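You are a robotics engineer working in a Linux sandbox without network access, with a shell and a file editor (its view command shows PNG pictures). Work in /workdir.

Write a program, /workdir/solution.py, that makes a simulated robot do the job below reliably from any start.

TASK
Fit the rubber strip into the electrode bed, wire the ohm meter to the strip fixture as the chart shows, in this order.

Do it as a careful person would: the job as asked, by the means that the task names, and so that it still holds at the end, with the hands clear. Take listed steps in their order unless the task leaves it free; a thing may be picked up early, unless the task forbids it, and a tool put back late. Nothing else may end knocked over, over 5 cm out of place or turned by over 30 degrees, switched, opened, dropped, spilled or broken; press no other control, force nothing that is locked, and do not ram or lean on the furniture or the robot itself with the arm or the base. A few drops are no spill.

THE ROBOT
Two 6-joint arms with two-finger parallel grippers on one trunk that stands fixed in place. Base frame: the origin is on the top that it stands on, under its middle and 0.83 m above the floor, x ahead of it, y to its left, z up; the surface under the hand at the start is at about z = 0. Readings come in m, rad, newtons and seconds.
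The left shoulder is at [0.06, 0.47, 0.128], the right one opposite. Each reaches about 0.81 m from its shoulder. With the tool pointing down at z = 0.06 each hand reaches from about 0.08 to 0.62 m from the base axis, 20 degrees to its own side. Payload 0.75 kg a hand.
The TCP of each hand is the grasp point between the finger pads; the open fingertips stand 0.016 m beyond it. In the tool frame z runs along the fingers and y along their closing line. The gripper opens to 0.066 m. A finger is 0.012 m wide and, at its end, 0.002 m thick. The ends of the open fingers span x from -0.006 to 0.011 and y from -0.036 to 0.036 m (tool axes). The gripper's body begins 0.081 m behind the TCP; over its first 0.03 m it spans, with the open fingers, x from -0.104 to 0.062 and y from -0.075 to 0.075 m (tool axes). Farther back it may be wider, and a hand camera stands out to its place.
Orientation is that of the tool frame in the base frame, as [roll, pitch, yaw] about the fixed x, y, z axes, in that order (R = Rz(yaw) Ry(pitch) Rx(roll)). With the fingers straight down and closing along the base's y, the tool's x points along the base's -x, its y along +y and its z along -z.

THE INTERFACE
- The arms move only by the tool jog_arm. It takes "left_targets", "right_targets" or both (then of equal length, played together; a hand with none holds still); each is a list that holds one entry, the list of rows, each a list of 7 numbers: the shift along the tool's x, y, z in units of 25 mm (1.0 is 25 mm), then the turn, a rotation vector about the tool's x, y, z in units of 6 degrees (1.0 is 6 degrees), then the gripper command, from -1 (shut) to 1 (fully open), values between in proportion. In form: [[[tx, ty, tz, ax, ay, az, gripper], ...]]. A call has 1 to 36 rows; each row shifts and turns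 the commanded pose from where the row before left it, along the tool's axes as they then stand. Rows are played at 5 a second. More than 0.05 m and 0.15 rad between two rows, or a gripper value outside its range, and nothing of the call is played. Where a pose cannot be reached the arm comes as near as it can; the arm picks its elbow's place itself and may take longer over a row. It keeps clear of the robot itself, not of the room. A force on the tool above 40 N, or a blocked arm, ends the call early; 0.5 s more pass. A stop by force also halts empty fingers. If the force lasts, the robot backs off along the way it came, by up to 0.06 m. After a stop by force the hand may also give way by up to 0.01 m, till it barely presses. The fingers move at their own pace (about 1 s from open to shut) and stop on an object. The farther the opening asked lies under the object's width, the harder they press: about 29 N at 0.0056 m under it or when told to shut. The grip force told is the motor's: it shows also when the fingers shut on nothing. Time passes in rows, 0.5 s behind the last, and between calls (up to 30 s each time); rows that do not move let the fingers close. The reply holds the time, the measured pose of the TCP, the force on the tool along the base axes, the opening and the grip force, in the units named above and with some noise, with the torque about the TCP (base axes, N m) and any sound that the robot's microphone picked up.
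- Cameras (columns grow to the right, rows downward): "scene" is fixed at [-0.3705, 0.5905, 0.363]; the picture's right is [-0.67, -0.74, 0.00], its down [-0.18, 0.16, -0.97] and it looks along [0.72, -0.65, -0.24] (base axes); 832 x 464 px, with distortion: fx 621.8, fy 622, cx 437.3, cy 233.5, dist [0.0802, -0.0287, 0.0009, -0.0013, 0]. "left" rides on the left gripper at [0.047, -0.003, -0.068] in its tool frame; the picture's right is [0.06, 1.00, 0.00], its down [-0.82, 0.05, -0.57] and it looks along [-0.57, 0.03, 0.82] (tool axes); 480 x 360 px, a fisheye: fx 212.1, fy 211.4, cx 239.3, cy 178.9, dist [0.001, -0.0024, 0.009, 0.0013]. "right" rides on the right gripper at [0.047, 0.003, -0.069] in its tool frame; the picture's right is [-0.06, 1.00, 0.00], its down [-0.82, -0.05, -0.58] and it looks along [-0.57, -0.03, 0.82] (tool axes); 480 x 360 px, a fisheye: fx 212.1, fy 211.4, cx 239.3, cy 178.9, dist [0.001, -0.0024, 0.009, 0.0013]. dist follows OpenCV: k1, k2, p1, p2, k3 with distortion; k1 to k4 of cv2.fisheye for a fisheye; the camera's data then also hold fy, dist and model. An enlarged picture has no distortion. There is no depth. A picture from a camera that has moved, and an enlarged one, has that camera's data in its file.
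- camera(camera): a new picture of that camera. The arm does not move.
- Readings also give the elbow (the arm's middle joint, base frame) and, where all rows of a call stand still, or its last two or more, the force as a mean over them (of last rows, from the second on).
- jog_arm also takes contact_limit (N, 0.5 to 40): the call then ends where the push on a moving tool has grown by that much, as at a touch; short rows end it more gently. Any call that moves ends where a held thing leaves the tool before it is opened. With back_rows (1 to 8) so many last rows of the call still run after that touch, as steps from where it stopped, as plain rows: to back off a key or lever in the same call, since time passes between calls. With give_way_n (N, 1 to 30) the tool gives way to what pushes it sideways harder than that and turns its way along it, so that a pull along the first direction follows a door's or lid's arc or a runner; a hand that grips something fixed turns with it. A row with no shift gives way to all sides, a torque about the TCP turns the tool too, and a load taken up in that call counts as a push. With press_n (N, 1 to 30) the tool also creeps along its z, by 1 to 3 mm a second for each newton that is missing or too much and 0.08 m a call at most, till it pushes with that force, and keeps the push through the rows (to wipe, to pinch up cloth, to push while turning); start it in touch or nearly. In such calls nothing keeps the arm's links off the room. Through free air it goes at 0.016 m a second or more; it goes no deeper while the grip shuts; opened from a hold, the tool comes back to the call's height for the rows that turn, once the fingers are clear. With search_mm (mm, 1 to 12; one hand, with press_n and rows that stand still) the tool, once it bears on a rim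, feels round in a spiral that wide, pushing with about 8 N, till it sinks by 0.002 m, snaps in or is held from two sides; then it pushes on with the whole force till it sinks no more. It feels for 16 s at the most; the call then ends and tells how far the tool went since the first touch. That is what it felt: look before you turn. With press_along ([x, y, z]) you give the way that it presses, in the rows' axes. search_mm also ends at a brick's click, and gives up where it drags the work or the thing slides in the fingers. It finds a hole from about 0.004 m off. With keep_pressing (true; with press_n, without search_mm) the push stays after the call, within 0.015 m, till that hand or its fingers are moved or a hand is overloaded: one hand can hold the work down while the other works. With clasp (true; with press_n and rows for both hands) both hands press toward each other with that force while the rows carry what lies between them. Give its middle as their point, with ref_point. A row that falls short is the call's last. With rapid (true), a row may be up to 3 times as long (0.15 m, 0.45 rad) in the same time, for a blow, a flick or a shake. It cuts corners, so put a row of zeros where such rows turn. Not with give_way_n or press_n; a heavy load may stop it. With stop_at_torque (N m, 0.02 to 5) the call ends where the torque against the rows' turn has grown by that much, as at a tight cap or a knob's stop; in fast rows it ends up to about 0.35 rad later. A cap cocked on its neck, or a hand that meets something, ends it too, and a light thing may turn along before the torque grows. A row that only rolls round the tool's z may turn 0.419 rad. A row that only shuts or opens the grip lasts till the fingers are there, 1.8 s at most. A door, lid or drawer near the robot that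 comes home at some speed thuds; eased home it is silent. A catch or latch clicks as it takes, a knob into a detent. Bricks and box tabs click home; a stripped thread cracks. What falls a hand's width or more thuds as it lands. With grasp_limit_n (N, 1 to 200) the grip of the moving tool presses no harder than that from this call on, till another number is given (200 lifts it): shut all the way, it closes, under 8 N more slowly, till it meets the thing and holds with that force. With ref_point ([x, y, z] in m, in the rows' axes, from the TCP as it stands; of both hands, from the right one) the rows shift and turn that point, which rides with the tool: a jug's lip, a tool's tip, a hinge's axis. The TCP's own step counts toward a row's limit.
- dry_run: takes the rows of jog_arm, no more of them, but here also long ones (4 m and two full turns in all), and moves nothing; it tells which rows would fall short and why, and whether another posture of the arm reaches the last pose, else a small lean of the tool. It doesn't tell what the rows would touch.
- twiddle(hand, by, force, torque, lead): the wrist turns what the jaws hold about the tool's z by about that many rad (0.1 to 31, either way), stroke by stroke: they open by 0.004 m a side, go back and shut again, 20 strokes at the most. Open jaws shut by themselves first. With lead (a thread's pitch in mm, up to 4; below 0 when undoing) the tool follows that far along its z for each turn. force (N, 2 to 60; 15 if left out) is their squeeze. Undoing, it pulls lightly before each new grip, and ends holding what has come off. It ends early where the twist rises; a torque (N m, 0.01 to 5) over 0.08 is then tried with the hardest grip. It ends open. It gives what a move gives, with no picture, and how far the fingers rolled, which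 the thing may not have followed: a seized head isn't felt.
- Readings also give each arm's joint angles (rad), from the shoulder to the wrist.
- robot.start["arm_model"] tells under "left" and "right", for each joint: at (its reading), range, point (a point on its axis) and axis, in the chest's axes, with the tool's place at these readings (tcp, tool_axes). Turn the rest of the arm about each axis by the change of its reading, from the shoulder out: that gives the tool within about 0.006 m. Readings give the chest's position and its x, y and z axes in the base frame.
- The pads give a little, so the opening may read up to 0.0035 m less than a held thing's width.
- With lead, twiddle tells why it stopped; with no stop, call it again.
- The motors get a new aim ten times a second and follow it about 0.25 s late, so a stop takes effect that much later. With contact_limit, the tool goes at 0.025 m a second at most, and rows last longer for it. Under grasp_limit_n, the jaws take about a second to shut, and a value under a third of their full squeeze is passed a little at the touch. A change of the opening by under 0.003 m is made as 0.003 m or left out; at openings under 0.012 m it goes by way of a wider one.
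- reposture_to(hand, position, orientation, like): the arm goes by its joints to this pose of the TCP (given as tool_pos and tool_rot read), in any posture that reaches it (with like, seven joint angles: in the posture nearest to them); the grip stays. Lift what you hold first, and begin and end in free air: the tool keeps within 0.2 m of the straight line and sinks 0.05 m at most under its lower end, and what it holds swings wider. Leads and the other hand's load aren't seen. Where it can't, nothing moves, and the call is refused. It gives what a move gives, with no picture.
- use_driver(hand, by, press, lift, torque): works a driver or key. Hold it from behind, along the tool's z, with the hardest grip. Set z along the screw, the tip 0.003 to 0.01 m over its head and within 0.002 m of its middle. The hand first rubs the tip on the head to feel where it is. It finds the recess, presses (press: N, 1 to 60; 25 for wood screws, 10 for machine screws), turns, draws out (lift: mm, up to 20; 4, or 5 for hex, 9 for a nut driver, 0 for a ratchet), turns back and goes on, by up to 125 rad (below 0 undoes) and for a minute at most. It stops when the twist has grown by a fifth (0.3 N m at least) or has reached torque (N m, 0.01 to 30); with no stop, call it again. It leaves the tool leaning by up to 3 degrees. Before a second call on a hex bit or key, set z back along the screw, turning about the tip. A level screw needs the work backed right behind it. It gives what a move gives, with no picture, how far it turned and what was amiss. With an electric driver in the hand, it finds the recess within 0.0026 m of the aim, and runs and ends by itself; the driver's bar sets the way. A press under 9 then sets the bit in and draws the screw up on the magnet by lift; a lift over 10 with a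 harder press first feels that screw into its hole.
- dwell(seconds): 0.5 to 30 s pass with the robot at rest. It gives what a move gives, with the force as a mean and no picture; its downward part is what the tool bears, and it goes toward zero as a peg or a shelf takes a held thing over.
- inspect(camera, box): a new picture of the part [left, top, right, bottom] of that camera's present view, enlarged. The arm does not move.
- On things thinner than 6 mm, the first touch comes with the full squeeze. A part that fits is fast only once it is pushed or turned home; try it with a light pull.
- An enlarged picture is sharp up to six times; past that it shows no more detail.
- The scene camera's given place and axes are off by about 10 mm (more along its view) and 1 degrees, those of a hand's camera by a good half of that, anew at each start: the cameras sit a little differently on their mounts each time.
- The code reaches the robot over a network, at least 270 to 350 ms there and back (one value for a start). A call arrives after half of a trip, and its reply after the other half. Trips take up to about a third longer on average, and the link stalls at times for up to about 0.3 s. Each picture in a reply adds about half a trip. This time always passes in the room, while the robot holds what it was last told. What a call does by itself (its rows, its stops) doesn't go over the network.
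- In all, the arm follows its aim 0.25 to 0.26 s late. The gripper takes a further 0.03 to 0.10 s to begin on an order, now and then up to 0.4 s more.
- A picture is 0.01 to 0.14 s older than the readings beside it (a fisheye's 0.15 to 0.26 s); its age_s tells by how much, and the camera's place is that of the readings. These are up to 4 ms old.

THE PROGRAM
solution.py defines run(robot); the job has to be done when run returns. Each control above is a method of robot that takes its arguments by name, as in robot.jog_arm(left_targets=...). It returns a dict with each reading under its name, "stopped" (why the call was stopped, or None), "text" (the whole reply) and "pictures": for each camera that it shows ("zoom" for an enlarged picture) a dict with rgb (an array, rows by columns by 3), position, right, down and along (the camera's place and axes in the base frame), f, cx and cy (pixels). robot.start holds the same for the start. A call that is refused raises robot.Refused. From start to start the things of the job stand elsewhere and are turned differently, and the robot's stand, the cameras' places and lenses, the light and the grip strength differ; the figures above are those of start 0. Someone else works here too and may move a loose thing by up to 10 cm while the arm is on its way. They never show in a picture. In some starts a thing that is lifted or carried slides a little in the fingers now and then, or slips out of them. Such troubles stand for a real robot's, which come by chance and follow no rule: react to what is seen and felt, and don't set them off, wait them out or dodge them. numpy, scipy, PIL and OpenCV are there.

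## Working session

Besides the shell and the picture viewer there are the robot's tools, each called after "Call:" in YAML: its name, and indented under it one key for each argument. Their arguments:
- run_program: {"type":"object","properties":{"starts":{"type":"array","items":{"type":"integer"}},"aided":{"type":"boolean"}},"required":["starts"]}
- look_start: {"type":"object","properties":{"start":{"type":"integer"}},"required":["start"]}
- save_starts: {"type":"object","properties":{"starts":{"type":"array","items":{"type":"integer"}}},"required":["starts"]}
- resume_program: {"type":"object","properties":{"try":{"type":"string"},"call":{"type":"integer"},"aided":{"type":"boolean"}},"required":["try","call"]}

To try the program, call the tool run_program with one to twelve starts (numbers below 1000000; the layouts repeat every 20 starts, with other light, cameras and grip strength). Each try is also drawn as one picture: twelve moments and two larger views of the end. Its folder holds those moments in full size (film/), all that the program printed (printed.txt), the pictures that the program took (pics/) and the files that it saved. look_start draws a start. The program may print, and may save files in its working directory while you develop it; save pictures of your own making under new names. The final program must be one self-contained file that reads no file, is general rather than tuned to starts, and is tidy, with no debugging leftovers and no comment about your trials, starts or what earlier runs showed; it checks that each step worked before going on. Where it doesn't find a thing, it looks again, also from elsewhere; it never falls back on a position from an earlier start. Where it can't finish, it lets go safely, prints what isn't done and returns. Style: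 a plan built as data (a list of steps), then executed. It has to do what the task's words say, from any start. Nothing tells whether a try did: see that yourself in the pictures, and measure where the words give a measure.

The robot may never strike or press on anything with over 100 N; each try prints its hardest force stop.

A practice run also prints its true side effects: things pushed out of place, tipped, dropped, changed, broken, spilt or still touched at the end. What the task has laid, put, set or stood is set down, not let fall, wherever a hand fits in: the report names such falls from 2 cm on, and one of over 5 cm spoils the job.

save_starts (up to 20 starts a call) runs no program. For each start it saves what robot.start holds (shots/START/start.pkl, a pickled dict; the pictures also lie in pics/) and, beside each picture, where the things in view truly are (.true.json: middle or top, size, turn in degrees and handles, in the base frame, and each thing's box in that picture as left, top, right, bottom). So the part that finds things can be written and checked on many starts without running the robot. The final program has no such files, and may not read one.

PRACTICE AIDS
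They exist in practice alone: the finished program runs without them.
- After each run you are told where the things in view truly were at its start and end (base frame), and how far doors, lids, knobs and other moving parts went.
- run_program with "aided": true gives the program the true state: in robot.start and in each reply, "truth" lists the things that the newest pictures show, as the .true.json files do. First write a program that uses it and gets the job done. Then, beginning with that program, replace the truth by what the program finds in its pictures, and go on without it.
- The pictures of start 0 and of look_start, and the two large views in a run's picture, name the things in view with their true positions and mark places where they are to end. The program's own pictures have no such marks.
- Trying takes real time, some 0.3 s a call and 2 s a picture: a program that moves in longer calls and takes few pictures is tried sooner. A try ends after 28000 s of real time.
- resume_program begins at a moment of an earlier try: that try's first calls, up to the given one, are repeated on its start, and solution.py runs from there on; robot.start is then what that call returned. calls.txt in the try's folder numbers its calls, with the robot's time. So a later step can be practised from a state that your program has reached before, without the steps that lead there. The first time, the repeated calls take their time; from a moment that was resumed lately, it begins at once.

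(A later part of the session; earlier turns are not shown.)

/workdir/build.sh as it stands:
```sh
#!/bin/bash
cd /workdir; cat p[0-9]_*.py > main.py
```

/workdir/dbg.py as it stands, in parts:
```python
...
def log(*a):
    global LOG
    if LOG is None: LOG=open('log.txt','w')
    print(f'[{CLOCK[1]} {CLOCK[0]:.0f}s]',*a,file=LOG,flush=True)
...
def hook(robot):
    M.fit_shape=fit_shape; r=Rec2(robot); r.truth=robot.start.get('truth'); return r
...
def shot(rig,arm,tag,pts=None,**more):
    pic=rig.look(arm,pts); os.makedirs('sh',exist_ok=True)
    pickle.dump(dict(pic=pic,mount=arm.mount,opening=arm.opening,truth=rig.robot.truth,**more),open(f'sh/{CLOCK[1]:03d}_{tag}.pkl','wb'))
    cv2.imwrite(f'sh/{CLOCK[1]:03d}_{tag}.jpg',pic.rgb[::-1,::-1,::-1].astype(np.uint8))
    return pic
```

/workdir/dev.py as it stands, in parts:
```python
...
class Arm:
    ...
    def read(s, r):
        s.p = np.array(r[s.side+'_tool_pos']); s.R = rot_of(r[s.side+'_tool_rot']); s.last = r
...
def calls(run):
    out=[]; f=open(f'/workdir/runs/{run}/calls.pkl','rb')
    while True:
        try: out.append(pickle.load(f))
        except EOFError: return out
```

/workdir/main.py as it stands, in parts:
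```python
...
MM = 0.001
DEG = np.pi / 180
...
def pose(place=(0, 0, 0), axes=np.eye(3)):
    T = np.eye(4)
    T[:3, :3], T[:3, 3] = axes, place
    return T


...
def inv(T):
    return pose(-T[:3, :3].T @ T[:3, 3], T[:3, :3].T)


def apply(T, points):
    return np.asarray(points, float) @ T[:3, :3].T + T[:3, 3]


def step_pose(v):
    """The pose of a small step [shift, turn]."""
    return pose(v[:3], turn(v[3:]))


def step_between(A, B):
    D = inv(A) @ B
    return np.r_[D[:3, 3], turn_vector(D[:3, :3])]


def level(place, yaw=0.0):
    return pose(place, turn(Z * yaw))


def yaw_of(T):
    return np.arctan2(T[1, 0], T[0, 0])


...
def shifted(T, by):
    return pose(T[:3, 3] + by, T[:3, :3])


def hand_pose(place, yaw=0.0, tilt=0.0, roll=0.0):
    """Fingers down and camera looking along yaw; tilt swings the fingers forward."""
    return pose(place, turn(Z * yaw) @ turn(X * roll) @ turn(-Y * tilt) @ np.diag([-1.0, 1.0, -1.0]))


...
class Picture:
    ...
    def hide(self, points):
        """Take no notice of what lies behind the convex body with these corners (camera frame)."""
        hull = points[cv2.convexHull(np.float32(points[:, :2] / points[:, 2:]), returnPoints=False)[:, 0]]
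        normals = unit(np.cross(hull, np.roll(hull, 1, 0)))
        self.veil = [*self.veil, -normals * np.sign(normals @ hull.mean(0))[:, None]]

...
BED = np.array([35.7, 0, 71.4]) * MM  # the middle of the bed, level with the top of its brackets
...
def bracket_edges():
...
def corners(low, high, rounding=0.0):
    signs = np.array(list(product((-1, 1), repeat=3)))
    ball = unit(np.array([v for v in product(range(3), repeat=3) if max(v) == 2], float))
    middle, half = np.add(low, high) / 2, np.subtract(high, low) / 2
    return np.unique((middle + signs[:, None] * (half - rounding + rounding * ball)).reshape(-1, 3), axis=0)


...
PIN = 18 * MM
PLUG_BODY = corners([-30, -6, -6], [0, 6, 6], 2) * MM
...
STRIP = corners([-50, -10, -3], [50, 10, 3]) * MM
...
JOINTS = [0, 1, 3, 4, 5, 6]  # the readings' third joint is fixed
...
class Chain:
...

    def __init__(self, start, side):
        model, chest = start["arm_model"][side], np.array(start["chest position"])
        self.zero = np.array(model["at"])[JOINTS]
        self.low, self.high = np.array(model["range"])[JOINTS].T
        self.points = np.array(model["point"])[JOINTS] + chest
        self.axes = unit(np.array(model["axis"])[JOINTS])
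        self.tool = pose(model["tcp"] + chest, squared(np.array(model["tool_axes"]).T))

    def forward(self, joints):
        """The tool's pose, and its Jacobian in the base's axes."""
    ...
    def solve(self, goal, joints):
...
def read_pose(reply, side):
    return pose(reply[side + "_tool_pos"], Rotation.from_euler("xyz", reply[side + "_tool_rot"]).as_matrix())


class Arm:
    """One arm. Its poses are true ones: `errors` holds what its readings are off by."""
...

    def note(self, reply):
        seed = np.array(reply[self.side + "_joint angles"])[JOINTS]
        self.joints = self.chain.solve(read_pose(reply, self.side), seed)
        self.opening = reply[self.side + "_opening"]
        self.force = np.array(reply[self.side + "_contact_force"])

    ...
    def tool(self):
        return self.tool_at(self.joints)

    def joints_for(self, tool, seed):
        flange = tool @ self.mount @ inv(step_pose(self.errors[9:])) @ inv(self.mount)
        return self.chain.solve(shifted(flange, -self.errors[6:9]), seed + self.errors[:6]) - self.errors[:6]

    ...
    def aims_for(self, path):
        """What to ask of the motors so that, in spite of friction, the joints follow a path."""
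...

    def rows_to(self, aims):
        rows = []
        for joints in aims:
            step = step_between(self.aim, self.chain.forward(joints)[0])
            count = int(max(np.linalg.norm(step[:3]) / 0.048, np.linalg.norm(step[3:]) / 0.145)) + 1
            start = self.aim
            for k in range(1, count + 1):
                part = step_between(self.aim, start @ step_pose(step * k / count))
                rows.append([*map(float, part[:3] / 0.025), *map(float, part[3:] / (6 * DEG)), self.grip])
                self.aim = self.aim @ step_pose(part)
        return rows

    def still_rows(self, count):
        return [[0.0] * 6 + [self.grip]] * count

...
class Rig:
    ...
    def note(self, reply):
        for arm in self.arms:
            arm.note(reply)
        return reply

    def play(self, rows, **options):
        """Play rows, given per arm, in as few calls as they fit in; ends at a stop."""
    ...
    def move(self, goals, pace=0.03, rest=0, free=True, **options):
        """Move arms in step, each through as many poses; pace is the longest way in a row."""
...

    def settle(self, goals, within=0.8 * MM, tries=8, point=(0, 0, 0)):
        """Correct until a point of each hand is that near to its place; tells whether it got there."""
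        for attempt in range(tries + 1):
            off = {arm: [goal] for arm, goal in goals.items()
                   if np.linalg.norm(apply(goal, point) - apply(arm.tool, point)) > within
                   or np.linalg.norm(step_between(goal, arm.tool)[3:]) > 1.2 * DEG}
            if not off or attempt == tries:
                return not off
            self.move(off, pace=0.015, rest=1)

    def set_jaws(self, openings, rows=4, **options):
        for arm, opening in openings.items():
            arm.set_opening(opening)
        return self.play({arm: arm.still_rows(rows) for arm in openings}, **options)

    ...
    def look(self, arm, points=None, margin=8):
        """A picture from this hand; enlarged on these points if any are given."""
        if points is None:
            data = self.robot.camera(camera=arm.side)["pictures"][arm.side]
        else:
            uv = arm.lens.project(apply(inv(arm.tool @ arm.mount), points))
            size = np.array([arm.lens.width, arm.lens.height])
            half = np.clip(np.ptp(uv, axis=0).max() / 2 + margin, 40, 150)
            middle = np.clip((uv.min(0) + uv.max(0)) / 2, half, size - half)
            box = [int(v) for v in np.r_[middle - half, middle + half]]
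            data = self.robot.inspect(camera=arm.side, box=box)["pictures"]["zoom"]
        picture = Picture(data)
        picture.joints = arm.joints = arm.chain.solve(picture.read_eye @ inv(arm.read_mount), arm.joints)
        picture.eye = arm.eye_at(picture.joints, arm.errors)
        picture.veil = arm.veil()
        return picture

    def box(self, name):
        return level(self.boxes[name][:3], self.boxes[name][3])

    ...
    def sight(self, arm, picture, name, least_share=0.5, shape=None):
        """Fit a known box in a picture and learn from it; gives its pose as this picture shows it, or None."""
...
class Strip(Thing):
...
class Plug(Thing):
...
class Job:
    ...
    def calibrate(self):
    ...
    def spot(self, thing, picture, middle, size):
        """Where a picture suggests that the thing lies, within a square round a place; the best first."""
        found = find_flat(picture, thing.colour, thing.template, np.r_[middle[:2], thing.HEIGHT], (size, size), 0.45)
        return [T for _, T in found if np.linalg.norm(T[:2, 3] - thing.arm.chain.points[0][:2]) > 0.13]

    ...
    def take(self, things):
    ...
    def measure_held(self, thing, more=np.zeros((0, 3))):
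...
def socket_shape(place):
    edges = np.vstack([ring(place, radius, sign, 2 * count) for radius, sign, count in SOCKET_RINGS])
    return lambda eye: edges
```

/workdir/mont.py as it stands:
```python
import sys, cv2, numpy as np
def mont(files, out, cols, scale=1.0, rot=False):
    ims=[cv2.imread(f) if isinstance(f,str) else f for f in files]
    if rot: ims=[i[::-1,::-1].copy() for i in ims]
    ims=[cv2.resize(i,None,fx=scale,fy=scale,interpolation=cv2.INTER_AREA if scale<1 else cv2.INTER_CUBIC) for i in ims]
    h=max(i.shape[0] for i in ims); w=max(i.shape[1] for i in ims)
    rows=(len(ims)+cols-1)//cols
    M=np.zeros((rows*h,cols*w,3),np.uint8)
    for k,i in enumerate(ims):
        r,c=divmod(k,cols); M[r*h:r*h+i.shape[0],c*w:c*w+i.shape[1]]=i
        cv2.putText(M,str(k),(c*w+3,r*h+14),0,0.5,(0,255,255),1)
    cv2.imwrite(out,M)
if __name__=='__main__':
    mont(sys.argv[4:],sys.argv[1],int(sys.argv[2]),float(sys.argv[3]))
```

```bash
cd /workdir
python3 - <<'EOF'
s=open('p5_arm.py').read()
old=s[s.index("    def note(self, reply):\n        seed"):s.index("        self.opening = reply")]
s=s.replace(old,'''    def note(self, reply):
        joints = np.array(reply[self.side + "_joint angles"])[JOINTS]
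        T, jacobian = self.chain.forward(joints)
        self.joints = joints + np.linalg.pinv(jacobian[:3]) @ (reply[self.side + "_tool_pos"] - T[:3, 3])
''')
s=s.replace('''
    def __init__(self, start, side):
        self.side, self.sign''','''    STIFFNESS = np.array([67.0, 230.0, 270.0, 75.0, 190.0, 7.5])  # N m per rad

    def __init__(self, start, side):
        self.side, self.sign''')
s=s.replace('''    def rows_to(self, aims):''','''    def run_up(self, start, near, end):
        """Aims that draw back to one pose and pass through the next two with every joint sliding one way.

        Friction then errs in the same way each time. Also gives the joints that are meant at the end.
        """
        start, near, end = (self.joints_for(T, self.joints) for T in (start, near, end))
        way = np.sign(end - start)
        start = near - way * np.maximum(np.abs(near - start), 0.004)
        lead = self.slack + way * self.LAG
        back = self.slack - way * self.LAG
        forth = [*np.linspace(start, near, 4), *np.linspace(near, end, 3)[1:], end]
        return [start + back] * 2 + [joints + lead for joints in forth], end

    def strain(self, point, force):
        """How far each joint's aim has to lead for the hand to press with this force at that point."""
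        T, jacobian = self.chain.forward(self.joints + self.errors[:6])
        return jacobian.T @ np.r_[force, np.cross(point - self.tool[:3, 3], force)] / self.STIFFNESS

    def rows_to(self, aims):''')
s=s.replace('''    def settle(self''','''    def run_up(self, goals, learn=0.0):
        """Each arm runs up through its three poses; learn is the share of the miss that goes into its slack."""
        plans = {arm: arm.run_up(*poses) for arm, poses in goals.items()}
        reply = self.play({arm: arm.rows_to(aims) for arm, (aims, _) in plans.items()})
        if not reply["stopped"]:
            for arm, (_, end) in plans.items():
                arm.slack = arm.slack + learn * (end - arm.joints)
        return reply

    def settle(self''')
s=s.replace('''        picture.joints = arm.joints = arm.chain.solve(picture.read_eye @ inv(arm.read_mount), arm.joints)
''','''        picture.joints = arm.chain.solve(picture.read_eye @ inv(arm.read_mount), arm.joints)
''')
open('p5_arm.py','w').write(s)
EOF
cat > solution.py <<'EOF'
import sys; sys.path.insert(0,'/workdir')
from dbg import *
from main import *
def tr(robot,n): return [(t.get('centre',t.get('top')),t['yaw'],t.get('tilt')) for t in robot.truth if n in t['name']]
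def strip(job):
    rig=job.rig; R=rig.right; s=Strip('strip',R,'black'); robot=rig.robot
    mid=apply(rig.box('fixture'),[.03,-.21,0])
    rig.move({R:[hand_pose(mid+[-.08,0,.2],0,0)]},rest=2)
    g=job.spot(s,shot(rig,R,'survey'),mid,.36); log([(T[:2,3]*1000,round(yaw_of(T)/DEG)) for T in g]); s.place=g[0]
    job.take([s]); log('strip',R.opening,tr(robot,'strip'))
    B=rig.box('fixture')@level(BED,90*DEG)
    def at(z,b=np.zeros(3)): return B@pose(b+[0,0,z+.003])@inv(s.held)
    rig.move({R:[pose([*R.tool[:2,3],at(.025)[2,3]],R.tool[:3,:3]),at(.025),at(.012)]},pace=.025)
    rig.run_up({R:[at(.014),at(.008),at(.005)]},learn=1)
    bias=np.zeros(3)
    def off(): d=step_between(B@pose([0,0,.003]),R.tool@s.held); return np.r_[d[:3]*1000,d[3:]/DEG]
    for k in range(8):
        pic=job.measure_held(s,apply(B,corners([-.056,-.016,0],[.056,.016,0])))
        pic.hide(apply(inv(R.mount)@s.held,STRIP))
        B=rig.sight(R,pic,'fixture',shape=lambda eye:bracket_edges())@level(BED,90*DEG)
        log('seen',off())
        if off()[2]<-2 and abs(off()[4])<2: break
        rig.run_up({R:[at(.007,bias),at(.001,bias),at(-.003,bias)]}); o=off(); log('peck',o,R.force,tr(robot,'strip'))
        bias[:2]-=.6*o[:2]*MM
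    path=np.array([R.joints,R.joints_for(at(-.0085,bias),R.joints)])
    rig.play({R:R.rows_to(R.aims_for(path))+R.still_rows(1)}); log('down',off(),R.force,tr(robot,'strip'))
    job.measure_held(s); log('seen',off())
    rig.set_jaws({R:.032},rows=3); rig.move({R:[shifted(R.tool,Z*.04)]},pace=.015,rest=1)
    shot(rig,R,'laid',apply(B,corners([-.056,-.016,0],[.056,.016,0]))); log(tr(robot,'strip'),tr(robot,'bed'))
def run(robot):
    robot=hook(robot); job=Job(robot); rig=job.rig; L,R=rig.arms
    job.calibrate()
    strip(job)
    leads={c:[Plug(L,c,'meter',m),Plug(R,c,'fixture',f)] for c,m,f in [('yellow','SENSE +','B'),('black','FORCE -','D'),('green','GUARD','E')]}
    rig.move({a:[hand_pose([.17,.04+.22*a.sign,.22],0,0)] for a in rig.arms},rest=2)
    pics={a:shot(rig,a,'survey') for a in rig.arms}
    for c,ps in leads.items():
        for p in ps:
            g=job.spot(p,pics[p.arm],np.array([.17,.04+.22*p.arm.sign]),.3); p.place=g[0]
    for c in ['yellow','green']:
        ps=leads[c]
        job.take(ps)
        S={p:rig.box(p.box)@pose(p.socket) for p in ps}; bias={p:np.zeros(3) for p in ps}
        def at(p,x,z=0): return S[p]@pose(bias[p]+[x-PIN,0,z])@inv(p.held)
        def tip(p): return apply(inv(S[p])@p.arm.tool@p.held,[PIN,0,0])*1000
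        rig.move({p.arm:[at(p,-.04,.028),at(p,-.016)] for p in ps},pace=.025)
        rig.run_up({p.arm:[at(p,-.019),at(p,-.013),at(p,-.009)] for p in ps},learn=1); log('dry',*[tip(p) for p in ps])
        for p in ps:
            pic=job.measure_held(p,apply(S[p],[[0,0,.012]]))
            pic.hide(apply(inv(p.arm.mount)@p.held,corners([-30,-2.5,-2.5],[18,2.5,2.5])*MM)); pic.hide(apply(inv(p.arm.mount)@p.held,PLUG_BODY))
            S[p]=rig.sight(p.arm,pic,p.box,shape=socket_shape(p.socket))@pose(p.socket)
        go=ps
        for k in range(8):
            rig.run_up({p.arm:[at(p,-.007),at(p,-.001),at(p,.004)] for p in go})
            for p in go:
                log('peck',p.arm.side,tip(p),p.arm.force)
                if tip(p)[0]<2: bias[p][1:]-=.7*tip(p)[1:]*MM
            go=[p for p in go if tip(p)[0]<2]
            if not go: break
        for p in ps: bias[p]*=0
        for f in (3,6,9,12,15,18,21,24):
            go=[p for p in ps if tip(p)[0]<17.3]
            if not go: break
            rows={}
            for p in go:
                a=p.arm; q=a.joints_for(at(p,min(tip(p)[0]+4,18)*MM),a.joints); way=np.sign(a.joints_for(at(p,.03),a.joints)-a.joints_for(at(p,0),a.joints))
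                aim=q+a.slack+way*a.LAG+a.strain(S[p][:3,3],S[p][:3,0]*f)
                rows[a]=a.rows_to(np.linspace(a.chain.solve(a.aim,q),aim,3)[1:])+a.still_rows(2)
            r=rig.play(rows)
            for p in go: log(c,p.arm.side,f,'tip',tip(p),'F',p.arm.force,'rot',step_between(S[p],p.arm.tool@p.held)[3:]/DEG)
        for p in ps: shot(rig,p.arm,'in',apply(S[p],[[0,0,.012],[-.04,0,0]]))
        log(tr(robot,c+' plug'),tr(robot,'bed'))
        rig.play({p.arm:p.arm.rows_to([p.arm.joints+p.arm.slack])+p.arm.still_rows(1) for p in ps})
        rig.set_jaws({p.arm:.022 for p in ps},rows=3)
        rig.move({p.arm:[shifted(p.arm.tool,[-.006,0,.02]),shifted(p.arm.tool,[-.02,0,.045])] for p in ps},pace=.015,rest=2)
        for p in ps: shot(rig,p.arm,'left',apply(S[p],[[0,0,.012],[-.05,0,0]]))
        log(tr(robot,c+' plug'),tr(robot,'bed'))
EOF
./build.sh
```

```text
(no output)
```

Call:
run_program:
  starts: [0,3]
  aided: true

```text
start 0: the program crashed; ended at 155 s after 91 calls; force stops 0; side effects: fw green lead a is still touched; fw green lead b is still touched; picture: runs/010_start0/film.png
truly, at the start (base frame, m): rubber strip middle [0.389, -0.297, 0.019], turned -96.0 degrees; electrode bed top [0.387, -0.06, 0.067], turned -90.0 degrees; blue lead middle [0.146, 0.066, 0.011]; blue plug middle [0.165, 0.304, 0.014], turned -5.0 degrees; blue plug middle [0.127, -0.172, 0.014], turned -5.0 degrees; red lead middle [0.178, 0.064, 0.011]; red plug middle [0.197, 0.302, 0.014], turned -5.0 degrees; red plug middle [0.159, -0.175, 0.014], turned -5.0 degrees; green lead middle [0.21, 0.061, 0.011]; green plug middle [0.228, 0.299, 0.014], turned -5.0 degrees; green plug middle [0.191, -0.177, 0.014], turned -5.0 degrees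; black lead middle [0.242, 0.059, 0.011]; black plug middle [0.26, 0.297, 0.014], turned -5.0 degrees; black plug middle [0.223, -0.18, 0.014], turned -5.0 degrees; yellow lead middle [0.273, 0.056, 0.011]; yellow plug middle [0.292, 0.294, 0.014], turned -5.0 degrees
truly, at the end (base frame, m): rubber strip middle [0.386, -0.058, 0.073], turned -90.0 degrees; electrode bed top [0.387, -0.06, 0.067], turned -90.0 degrees; blue lead middle [0.143, 0.066, 0.011]; blue plug middle [0.165, 0.304, 0.014], turned -4.0 degrees; blue plug middle [0.127, -0.172, 0.014], turned -4.0 degrees; red lead middle [0.157, 0.064, 0.011]; red plug middle [0.197, 0.298, 0.014], turned -11.0 degrees; red plug middle [0.159, -0.173, 0.014], turned 5.0 degrees; green lead middle [0.205, 0.017, 0.017]; green plug middle [0.314, 0.158, 0.03], turned -90.0 degrees; green plug middle [0.313, -0.122, 0.031], turned 90.0 degrees; black lead middle [0.241, 0.059, 0.011]; black plug middle [0.26, 0.297, 0.014], turned -5.0 degrees; black plug middle [0.222, -0.18, 0.014], turned -5.0 degrees; yellow lead middle [0.239, 0.082, 0.018]; yellow plug middle [0.358, 0.207, 0.032], turned -97.0 degrees
Traceback (most recent call last):
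  File "solution.py", line 51, in run
    S[p]=rig.sight(p.arm,pic,p.box,shape=socket_shape(p.socket))@pose(p.socket)
         ~~~~~~~~~~~~~~~~~~~~~~~~~~~~~~~~~~~~~~~~~~~~~~~~~~~~~~~^~~~~~~~~~~~~~~
ValueError: matmul: Input operand 0 does not have enough dimensions (has 0, gufunc core with signature (n?,k),(k,m?)->(n?,m?) requires 1)

start 3: the program ran to its end; ended at 185 s after 111 calls; force stops 0; side effects: none; picture: runs/010_start3/film.png
truly, at the start (base frame, m): rubber strip middle [0.354, -0.198, 0.019], turned -76.0 degrees; electrode bed top [0.338, -0.012, 0.067], turned -90.0 degrees; blue lead middle [0.12, -0.01, 0.011]; blue plug middle [0.135, 0.229, 0.014], turned -4.0 degrees; blue plug middle [0.105, -0.248, 0.014], turned -4.0 degrees; red lead middle [0.152, -0.012, 0.011]; red plug middle [0.167, 0.227, 0.014], turned -4.0 degrees; red plug middle [0.137, -0.25, 0.014], turned -4.0 degrees; green lead middle [0.184, -0.014, 0.011]; green plug middle [0.199, 0.225, 0.014], turned -4.0 degrees; green plug middle [0.169, -0.253, 0.014], turned -4.0 degrees; black lead middle [0.216, -0.016, 0.011]; black plug middle [0.231, 0.223, 0.014], turned -4.0 degrees; black plug middle [0.201, -0.255, 0.014], turned -4.0 degrees; yellow lead middle [0.248, -0.018, 0.011]; yellow plug middle [0.263, 0.22, 0.014], turned -4.0 degrees
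truly, at the end (base frame, m): rubber strip middle [0.339, -0.002, 0.074], turned -90.0 degrees; electrode bed top [0.339, -0.012, 0.067], turned -90.0 degrees; blue lead middle [0.114, -0.01, 0.011]; blue plug middle [0.135, 0.228, 0.014], turned -10.0 degrees; blue plug middle [0.105, -0.248, 0.014], turned -4.0 degrees; red lead middle [0.143, -0.011, 0.011]; red plug middle [0.156, 0.227, 0.014], turned -8.0 degrees; red plug middle [0.137, -0.25, 0.014], turned -3.0 degrees; green lead middle [0.185, 0.066, 0.02]; green plug middle [0.291, 0.21, 0.032], turned -90.0 degrees; green plug middle [0.293, -0.077, 0.032], turned 91.0 degrees; black lead middle [0.215, -0.016, 0.011]; black plug middle [0.231, 0.223, 0.014], turned -4.0 degrees; black plug middle [0.201, -0.254, 0.014], turned -4.0 degrees; yellow lead middle [0.175, 0.12, 0.022]; yellow plug middle [0.284, 0.243, 0.031], turned -92.0 degrees
```

```bash
cd /workdir && for s in 0 3; do tail -n +23 runs/010_start$s/log.txt | sed 's/ sd .*//' | cut -c1-190 | grep -vE "fit .*share (1.00|0.9)" | head -70; echo; done
```

```text
[22 35s] [(array([ 380.01, -300.28]), 84), (array([ 224.01, -150.28]), 84)]
[28 47s] strip 0.018 [([0.389, -0.299, 0.049], -97.0, 1)]
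[31 54s]   fit 25 strip_shape share 0.77 n 82 d [0.42 0.87 5.46] [ 2.82  6.59 -1.06]
[31 54s]   fit 26 strip share 0.54 n 25 d [-1.6  1.6  1.1] [-0.01 -0.03 -0.04]
[31 54s] seen [-1.64 -1.2   7.57  2.95  6.65 -0.86]
[32 57s] peck [ 0.16 -1.95  4.42 -0.79 -0.58 -0.14] [ 1.8  0.  14.9] [([0.39, -0.061, 0.077], -89.0, 1)]
[33 57s]   fit 27 strip_shape share 0.76 n 75 d [-1.24  0.78  3.77] [-1.12  8.59 -0.62]
[33 57s] seen [-1.28 -0.79  7.58 -1.94  8.06 -0.77]
[34 61s] peck [-1.39 -0.91  7.05 -0.55 -0.49 -0.43] [-2.1 -3.3 17.1] [([0.39, -0.06, 0.077], -88.0, 1)]
[35 61s]   fit 29 strip_shape share 0.79 n 71 d [-1.37 -0.09 -0.4 ] [1.03 6.02 0.8 ]
[35 61s]   fit 30 strip share 0.79 n 33 d [-0.21  0.41  0.56] [-0.03 -0.04 -0.11]
[35 61s] seen [-2.93 -1.09  6.74  0.48  5.55  0.35]
[36 64s] peck [ 0.04 -0.95  5.93 -0.65 -0.71 -0.08] [-0.8 -1.6 15.1] [([0.39, -0.056, 0.077], -88.0, 3)]
[37 64s]   fit 31 strip_shape share 0.75 n 61 d [-0.02 -0.14 -0.14] [-5.54  8.91 -0.2 ]
[37 64s]   fit 32 strip share 0.76 n 39 d [ 0.15 -0.1   1.27] [-0.12 -0.16 -0.08]
[37 64s] seen [ 0.27 -0.98  4.82 -6.05  8.13 -0.35]
[38 68s] peck [ 0.44 -0.97  3.96 -0.85 -1.01 -0.41] [1.1 0.3 9.7] [([0.39, -0.055, 0.077], -88.0, 2)]
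[39 68s]   fit 33 strip_shape share 0.73 n 54 d [ 1.66 -0.6  -2.68] [2.93 5.03 1.4 ]
[39 68s]   fit 34 strip share 0.86 n 50 d [-0.05 -0.49  1.35] [-0.12  0.08  0.08]
[39 68s] seen [ 2.46 -1.49  1.05  1.95  3.99  0.86]
[40 71s] peck [-0.17  3.05 -1.11 -0.31 -0.22  0.35] [-0.4 -1.2  4.9] [([0.385, -0.058, 0.075], -88.0, 4)]
[41 71s]   fit 35 strip_shape share 0.72 n 54 d [ 0.65 -1.32 -1.15] [2.99 1.01 1.35]
[41 71s]   fit 36 strip share 0.86 n 49 d [ 0.18 -0.88  0.9 ] [-0.36 -0.1  -0.2 ]
[41 71s] seen [ 0.83  1.75 -2.15  2.77  0.54  1.95]
[42 73s] down [ 0.66  1.21 -3.24 -0.43 -0.47 -0.27] [4.  2.5 4. ] [([0.386, -0.058, 0.074], -90.0, 6)]
[43 73s]   fit 37 strip_shape share 0.78 n 57 d [ 0.32 -0.1   0.52] [ 0.11  1.66 -0.16]
[43 73s] seen [ 0.97  1.11 -2.72 -0.31  1.18 -0.44]
[46 77s] [([0.386, -0.058, 0.073], -90.0, 4)] [([0.387, -0.06, 0.067], -90.0, None)]
[61 107s] dry [-9.62 -1.31 -0.64] [-11.6    0.72  -0.69]
[64 111s] peck left [ 1.78 -0.15  0.32] [-2.8  2.2  0.6]
[64 111s] peck right [3.69 0.36 0.54] [-3.7 -7.9 -0.9]
[65 114s] peck left [ 2.34 -0.15  0.38] [-3.   3.   0.6]
[66 116s] yellow left 3 tip [ 3.91 -0.29  0.58] F [-6.1  1.9 -0.6] rot [-0.28  0.23 -0.14]
[66 116s] yellow right 3 tip [5.51 0.76 0.56] F [-7.9 -8.1  1.1] rot [ 0.01  0.52 -0.39]
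[67 117s] yellow left 6 tip [ 9.   -0.23  0.83] F [-5.3  2.2 -2.9] rot [-0.25 -0.23 -0.18]
[67 117s] yellow right 6 tip [10.94  0.37  0.56] F [-6.9 -3.6 -2.3] rot [-0.2   0.3   0.09]
[68 119s] yellow left 9 tip [12.1  -0.45  0.68] F [-13.4   2.4   2.1] rot [-0.59  0.18  0.25]
[68 119s] yellow right 9 tip [12.78  0.28  0.48] F [-14.4  -9.4   2.1] rot [-0.13  0.43 -0.28]
[69 121s] yellow left 12 tip [13.19 -0.65  0.47] F [-19.2   6.2   1.9] rot [-0.47  0.35  0.14]
[69 121s] yellow right 12 tip [13.31  0.06  0.62] F [-16.3  -5.2   2.1] rot [-0.05  0.69 -0.39]
[70 122s]   ! jog_arm None ['heard: snap, snap']
[70 122s] yellow left 15 tip [16.71 -0.87  0.48] F [-18.7   2.2  -1.1] rot [-0.38  0.15 -0.11]
[70 122s] yellow right 15 tip [17.82  0.23  0.66] F [-20.1  -8.2   0.5] rot [-0.01  0.58 -0.05]
[71 124s] yellow left 18 tip [16.72 -1.07  0.58] F [-20.8   2.6  -0.5] rot [-0.44  0.17 -0.08]
[72 126s] yellow left 21 tip [16.71 -1.16  0.52] F [-25.1   3.8   0. ] rot [-0.49  0.29  0.01]
[73 127s] yellow left 24 tip [34.47 13.13  2.02] F [-15.6   2.6  -5.1] rot [ 0.58 -0.71  0.11]
[75 127s] [([0.357, 0.206, 0.033], -94.0, 88)] [([0.387, -0.06, 0.067], -90.0, None)]
[80 134s] [([0.358, 0.207, 0.032], -97.0, 90)] [([0.387, -0.06, 0.067], -90.0, None)]
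[90 155s] dry [-9.72 -1.43 -0.66] [-9.11  2.55 -0.25]
[91 155s]   fit 51 socket_shape share 0.02 n 1 d [0.14 1.51 0.63] [-0.14  0.05 -0.01]

[22 34s] [(array([ 351.06, -200.  ]), 108), (array([ 358.56, -221.  ]), 96)]
[29 48s] strip 0.0181 [([0.352, -0.199, 0.05], -76.0, 1)]
[32 55s]   fit 25 strip_shape share 0.75 n 98 d [-0.06  0.14 -0.01] [ 0.03 -0.05  0.18]
[32 55s]   fit 26 strip share 0.87 n 40 d [-1.11  0.7   0.59] [ 0.01 -0.01  0.04]
[32 55s] seen [-1.26 -4.07  3.8  -0.67 -0.44 -0.18]
[33 58s] peck [ 1.13  1.9  -0.89  0.17  0.12  0.72] [2.  5.3 9.6] [([0.336, -0.01, 0.077], -89.0, 0)]
[34 58s]   fit 27 strip_shape share 0.68 n 87 d [-0.21 -1.47  6.3 ] [-0.14  4.84  0.66]
[34 58s]   fit 28 strip share 0.77 n 41 d [0.3  0.21 1.54] [-0.13 -0.02 -0.15]
[34 58s] seen [ 0.77  0.99  4.14 -0.05  4.85  1.53]
[35 62s] peck [ 1.05  0.85  4.05  0.1  -0.45  0.37] [ 0.5  1.6 14.9] [([0.336, -0.009, 0.077], -90.0, 2)]
[36 62s]   fit 29 strip_shape share 0.78 n 99 d [-1.34 -0.33  2.  ] [ 1.83  5.35 -0.01]
[36 62s] seen [-0.22  0.57  5.76  1.91  4.91  0.41]
[37 65s] peck [ 1.2   0.05  5.39  0.04 -0.58  0.43] [-0.1  0.6 15.3] [([0.337, -0.007, 0.077], -90.0, 1)]
[38 65s]   fit 31 strip_shape share 0.84 n 105 d [-2.13  0.13 -0.42] [ 0.74  2.63 -0.56]
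[38 65s]   fit 32 strip share 0.88 n 42 d [ 0.21 -0.12  0.94] [-0.16 -0.07 -0.08]
[38 65s] seen [-0.97  0.23  4.83  0.81  1.98 -0.17]
[39 68s] peck [ 0.03 -0.48  1.09  0.17 -0.32  0.36] [ 2.   2.2 12.6] [([0.337, -0.006, 0.074], -89.0, 4)]
[40 68s]   fit 33 strip_shape share 0.68 n 86 d [-1.72  0.23  0.79] [-0.84 -0.11 -0.34]
[40 68s] seen [-1.53 -0.48  1.81 -0.62 -0.38 -0.04]
[41 72s] peck [ 0.17 -0.29  3.11  0.27 -0.36  0.43] [ 0.2  1.2 12.9] [([0.337, -0.004, 0.075], -89.0, 5)]
[42 72s]   fit 35 strip_shape share 0.71 n 89 d [-1.22 -0.2   0.94] [-1.34 -2.49 -0.19]
[42 72s] seen [-1.28 -0.46  4.02 -1.04 -2.91  0.33]
[43 75s] peck [-1.66  0.36  6.18  0.02 -0.09  0.16] [-2.1 -3.9 16.6] [([0.336, -0.005, 0.077], -89.0, 2)]
[44 75s]   fit 37 strip_shape share 0.79 n 99 d [ 1.07 -0.15 -1.  ] [0.12 1.06 0.33]
[44 75s]   fit 38 strip share 0.79 n 38 d [0.13 0.33 0.72] [-0.11 -0.01 -0.06]
[44 75s] seen [-0.91  0.39  5.1   0.1   0.96  0.45]
[45 78s] peck [ 0.66 -0.92  1.97  0.19 -0.23  0.24] [ 1.7  1.5 12.9] [([0.337, -0.003, 0.074], -89.0, 4)]
[46 78s]   fit 39 strip_shape share 0.70 n 88 d [-2.23  0.49 -0.72] [-0.3   0.9  -0.14]
[46 78s] seen [-1.28 -0.53  1.38 -0.13  0.71  0.02]
[47 82s] peck [-1.41 -0.7   1.35  0.25  0.    0.02] [-1.  -1.7  9.2] [([0.337, -0.003, 0.074], -89.0, 5)]
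[48 83s] down [-0.68 -1.16  1.02 -0.12 -0.52 -0.09] [-1.1 -2.8 15.6] [([0.338, -0.002, 0.074], -90.0, 4)]
[49 83s]   fit 41 strip_shape share 0.69 n 88 d [-1.3   0.1  -1.98] [-1.45 -2.49  0.33]
[49 83s] seen [-1.96 -1.07 -0.97 -1.57 -3.01  0.23]
[52 88s] [([0.338, -0.002, 0.074], -90.0, 4)] [([0.338, -0.012, 0.067], -90.0, None)]
[67 118s] dry [-11.13  -0.6    0.16] [-10.84   2.87   1.6 ]
[70 122s] peck left [3.44 0.2  0.31] [-3.7  4.6  2.9]
[70 122s] peck right [ 1.74 -0.65 -0.63] [-2.8 -7.2 -0.6]
[71 125s] peck right [2.44 0.03 0.22] [-1.8 -7.5 -1.2]
[72 126s] yellow left 3 tip [ 8.65 -0.13  0.26] F [-5.4  4.5  2.3] rot [-0.08 -0.04  0.13]
[72 126s] yellow right 3 tip [ 3.85  0.28 -0.04] F [-4.3 -2.8 -1. ] rot [-0.31  0.06  0.22]
[73 128s] yellow left 6 tip [11.87  0.11  0.3 ] F [-9.4  3.9  4. ] rot [-0.07 -0.1  -0.22]
[73 128s] yellow right 6 tip [ 6.28  0.27 -0.03] F [-6.  -1.6 -1.4] rot [-0.23  0.09  0.33]
[74 130s] yellow left 9 tip [13.18 -0.09  0.6 ] F [-16.5   7.    4.4] rot [-0.28  0.18  0.06]
[74 130s] yellow right 9 tip [10.86  0.29  0.13] F [-8.4  0.5 -3.1] rot [-0.08  0.09  0.65]
[75 131s]   ! jog_arm None ['heard: snap']
[75 131s] yellow left 12 tip [17.69 -0.15  0.83] F [-14.8   4.1   1.2] rot [-0.17  0.15 -0.3 ]
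[75 131s] yellow right 12 tip [13.4   0.75 -0.19] F [-14.6  -6.8  -0.6] rot [-0.15  0.06  0.32]
[76 133s] yellow right 15 tip [14.31  0.88 -0.02] F [-17.2  -7.5  -1.2] rot [-0.1   0.13  0.2 ]
[77 134s]   ! jog_arm stopped in row 4 (right hand): the arm was blocked; the commanded pose is now the measured one ['heard: snap', 'stops so far: 1', 'stopped in row 4 (right hand): the ar
[77 134s] yellow right 18 tip [18.58 -0.21  0.21] F [ 0.5 -4.9 -3.9] rot [0.14 0.17 0.14]
[79 134s] [([0.291, 0.242, 0.032], -90.0, 91), ([0.292, 0.019, 0.032], 91.0, 90)] []
[80 137s]   ! jog_arm None ['stops so far: 1']
[81 139s]   ! jog_arm None ['stops so far: 1']
[82 141s]   ! jog_arm None ['stops so far: 1']
[84 141s] [([0.284, 0.243, 0.031], -91.0, 91), ([0.292, 0.019, 0.032], 91.0, 90)] []
[85 147s]   ! jog_arm None ['stops so far: 1']
[88 150s]   ! jog_arm None ['stops so far: 1']
[89 152s]   ! jog_arm None ['stops so far: 1']
[90 153s]   ! jog_arm None ['stops so far: 1']
[91 155s]   ! jog_arm None ['stops so far: 1']
[92 157s]   ! jog_arm None ['stops so far: 1']
[95 162s]   ! jog_arm None ['stops so far: 1']
[96 165s]   ! jog_arm None ['stops so far: 1']
[96 165s] dry [-9.1  -1.04 -1.15] [-10.01   1.76   0.3 ]
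[99 169s]   ! jog_arm None ['stops so far: 1']
[99 169s] peck left [ 3.93 -0.02  0.41] [-3.2  3.3  3.1]
[99 169s] peck right [ 2.06  0.17 -0.01] [-3.1 -5.6  0.3]
[100 170s]   ! jog_arm None ['stops so far: 1']
[100 170s] green left 3 tip [6.11 0.09 0.34] F [-9.2  5.   5.6] rot [-0.17  0.14 -0.17]
[100 170s] green right 3 tip [ 5.38  0.21 -0.67] F [-4.7 -5.4 -0.1] rot [-0.16  0.14  0.1 ]
```

```bash
cd /workdir && grep -E "^\[(10[1-9]|11)" runs/010_start3/log.txt | grep -v "\['stops so" | cut -c1-170; ls runs/010_start3/fits | sed -n '23,28p' | tr '\n' ' '; python3 -c "
from mont import mont; import glob
f=sorted(glob.glob('runs/010_start3/fits/*.jpg'))[22:28]+sorted(glob.glob('runs/010_start3/sh/*laid.jpg'))+sorted(glob.glob('runs/010_start0/sh/*laid.jpg'))
mont(f,'v/a.png',4,1)
f=sorted(glob.glob('runs/010_start3/sh/*_in.jpg')+glob.glob('runs/010_start3/sh/*_left.jpg'))+sorted(glob.glob('runs/010_start0/sh/*_in.jpg')+glob.glob('runs/010_start0/sh/*_left.jpg'))
mont(f,'v/b.png',6,.6)
"
```

```text
[11 17s]   fit 16 box_shape share 0.91 n 384 d [0.17 0.05 0.42] [ 0.07  0.02 -0.02] sd [0.17 0.17 0.15] [0.08 0.13 0.09]
[101 172s] green left 6 tip [11.36 -0.18  0.77] F [-6.9  1.9 -0.9] rot [-0.19 -0.07 -0.24]
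[101 172s] green right 6 tip [11.62  0.41 -0.51] F [-6.9 -2.3 -1.2] rot [0.02 0.11 0.09]
[102 174s] green left 9 tip [13.17 -0.07  0.78] F [-15.1   4.8   4.3] rot [-0.24  0.22 -0.13]
[102 174s] green right 9 tip [13.12  0.35 -0.6 ] F [-13.   -5.9   0.4] rot [0.03 0.3  0.14]
[103 176s]   ! jog_arm None ['heard: snap', 'stops so far: 1']
[103 176s] green left 12 tip [17.89 -0.02  0.63] F [-14.4   2.3   1.7] rot [-0.33 -0.17 -0.05]
[103 176s] green right 12 tip [13.81  0.67 -0.68] F [-16.7  -6.9   2. ] rot [-0.05  0.4  -0.1 ]
[104 177s]   ! jog_arm None ['heard: snap', 'stops so far: 1']
[104 177s] green right 15 tip [18.44  0.44 -0.56] F [-18.5  -4.8  -0.3] rot [ 0.26  0.31 -0.07]
[106 177s] [([0.291, 0.21, 0.032], -90.0, 90), ([0.293, -0.077, 0.032], 91.0, 90)] []
[111 184s] [([0.291, 0.21, 0.032], -90.0, 91), ([0.293, -0.077, 0.032], 91.0, 90)] []
023_strip_shape.jpg 024_strip_shape.jpg 025_strip_shape.jpg 026_strip.jpg 027_strip_shape.jpg 028_strip.jpg 
```

View /workdir/v/a.png

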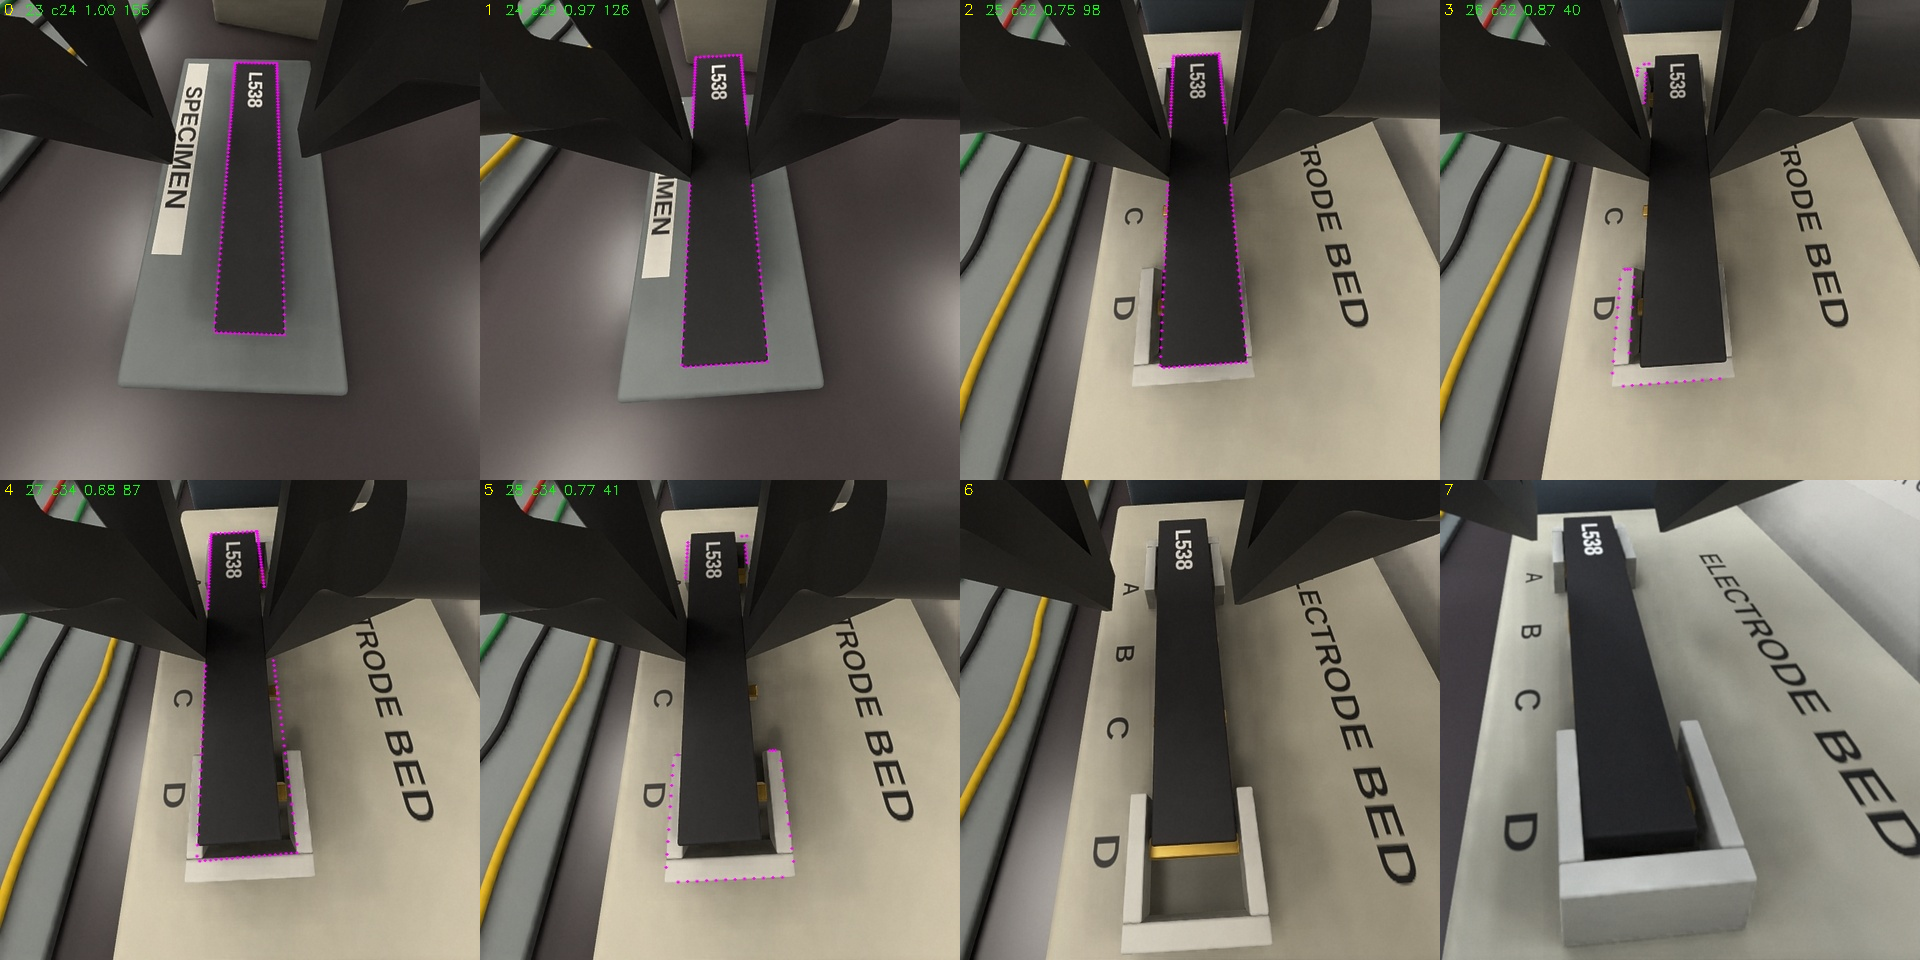

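View /workdir/v/b.png

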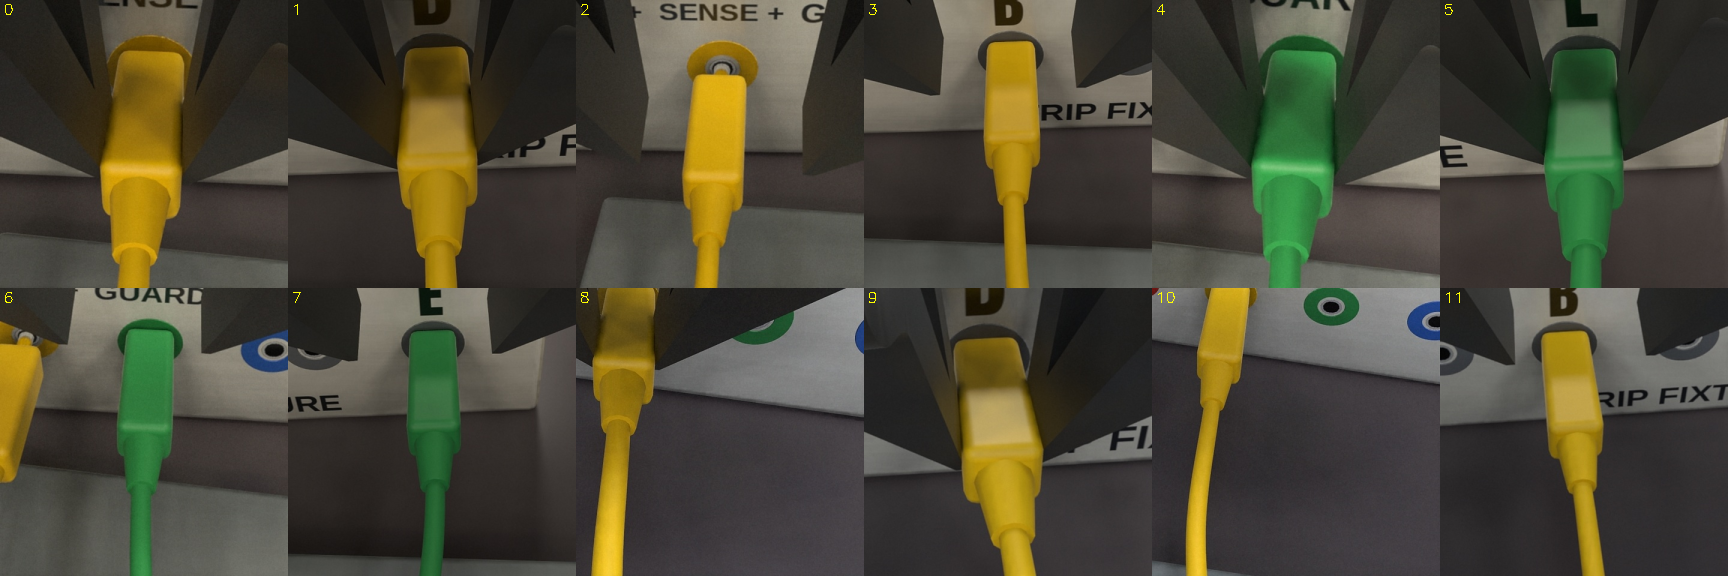

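```bash
cd /workdir && python3 - <<'EOF'
import dev,numpy as np
from main import *
np.set_printoptions(precision=1,suppress=True,linewidth=200)
C=dev.calls('010_start3'); A={s:Arm(C[0][2],s) for s in('left','right')}
for i,(n,k,r) in enumerate(C[:83]):
    if n!='jog_arm': continue
    for s,a in A.items():
        for w in k.get(s+'_targets',[[]])[0]: a.aim=a.aim@step_pose(np.r_[np.array(w[:3])*.025,np.array(w[3:6])*6*DEG])
        a.note(r)
        if i>=73: print(i,s,'aim-tool',(a.aim-read_pose(r,s))[:3,3]*1000,step_between(read_pose(r,s),a.aim)[3:]/DEG,'pos',np.array(r[s+'_tool_pos'])*1000,a.force)
    if r['stopped']: print(r['text'][-420:]); print(list(r.keys()))
EOF
```

```text
73 left aim-tool [8.3 0.1 0.4] [-0.  -0.  -0.8] pos [274.8 238.6  45.5] [-9.4  3.9  4. ]
73 right aim-tool [ 26.5 -10.6  -0.1] [ 1.1 -0.6  2.9] pos [277.5  14.8  46.6] [-6.  -1.6 -1.4]
74 left aim-tool [13.7  2.1  1. ] [-0.1 -0.6 -0.9] pos [276.2 238.3  46. ] [-16.5   7.    4.4]
74 right aim-tool [ 36.1 -15.9   0.8] [ 1.8 -1.1  4. ] pos [282.   14.6  46.7] [-8.4  0.5 -3.1]
75 left aim-tool [14.1  3.5  2. ] [-0.3 -1.  -1.7] pos [280.7 238.5  46.2] [-14.8   4.1   1.2]
75 right aim-tool [ 49.6 -22.7   2.2] [ 2.1 -1.4  4.7] pos [284.5  15.3  46.4] [-14.6  -6.8  -0.6]
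76 left aim-tool [14.1  3.5  2. ] [-0.2 -0.9 -1.5] pos [280.7 238.5  46.2] [-16.3   4.8   3.4]
76 right aim-tool [ 62.7 -29.3   3. ] [ 2.5 -1.8  5.7] pos [285.4  15.5  46.6] [-17.2  -7.5  -1.2]
77 left aim-tool [14.1  3.7  2.1] [-0.1 -0.9 -1.6] pos [280.7 238.3  46.1] [ 1.8 -1.2 -3.9]
77 right aim-tool [ 70.4 -34.7   3.9] [ 3.2 -2.2  6.6] pos [289.6  14.4  46.8] [ 0.5 -4.9 -3.9]
rasp_force: 30.1
right_joint angles: [1.26, 0.654, 0.0, 1.244, -0.389, 1.178, 1.388]
right_elbow: [0.1303, -0.251, 0.3301]
right joints allow a turn about the tool's z of: [1.571, -4.363]
chest position: [0.0003, -0.0, 0.1279]
chest axes: [[1.0, 0.0, -0.0001], [0.0, 1.0, 0.0], [0.0001, 0.0, 1.0]]
heard: snap
stops so far: 1
stopped in row 4 (right hand): the arm was blocked; the commanded pose is now the measured one
['stopped', 'text', 'clock', 'left_tool_pos', 'left_tool_rot', 'left_contact_force', 'left_mean force', 'left_wrist_torque', 'left_opening', 'left_grasp_force', 'left_joint angles', 'left_elbow', 'right_tool_pos', 'right_tool_rot', 'right_contact_force', 'right_mean force', 'right_wrist_torque', 'right_opening', 'right_grasp_force', 'right_joint angles', 'right_elbow', "right joints allow a turn about the tool's z of", 'chest position', 'chest axes', 'heard', 'stops so far', 'stopped in row 4 (right hand)', 'truth', 'pictures']
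80 left aim-tool [ 3.2 -1.4  1.1] [ 0.4 -0.1 -0.4] pos [277.3 238.6  46.1] [12.8 -5.  -2.5]
80 right aim-tool [ 70.4 -34.7   3.9] [ 3.1 -2.2  6.6] pos [289.6  14.4  46.8] [-0.6 -4.2 -3.9]
81 left aim-tool [ 6.7 -1.4  1.3] [ 0.2 -0.4 -0.2] pos [273.8 238.6  45.9] [-0.6  1.8  0.3]
81 right aim-tool [ 70.5 -34.5   3.8] [ 3.  -2.3  6.6] pos [289.5  14.2  46.9] [-0.1 -3.1 -0.8]
82 left aim-tool [13.8 -0.5  6.5] [ 0.6 -1.3 -1.8] pos [239.7 236.7  90.4] [ 0.7 -1.  -4. ]
82 right aim-tool [ 68.8 -29.9  15.6] [ 1.7 -2.3  7.2] pos [268.1  14.   86.8] [-0.4  1.4 -3.9]
```

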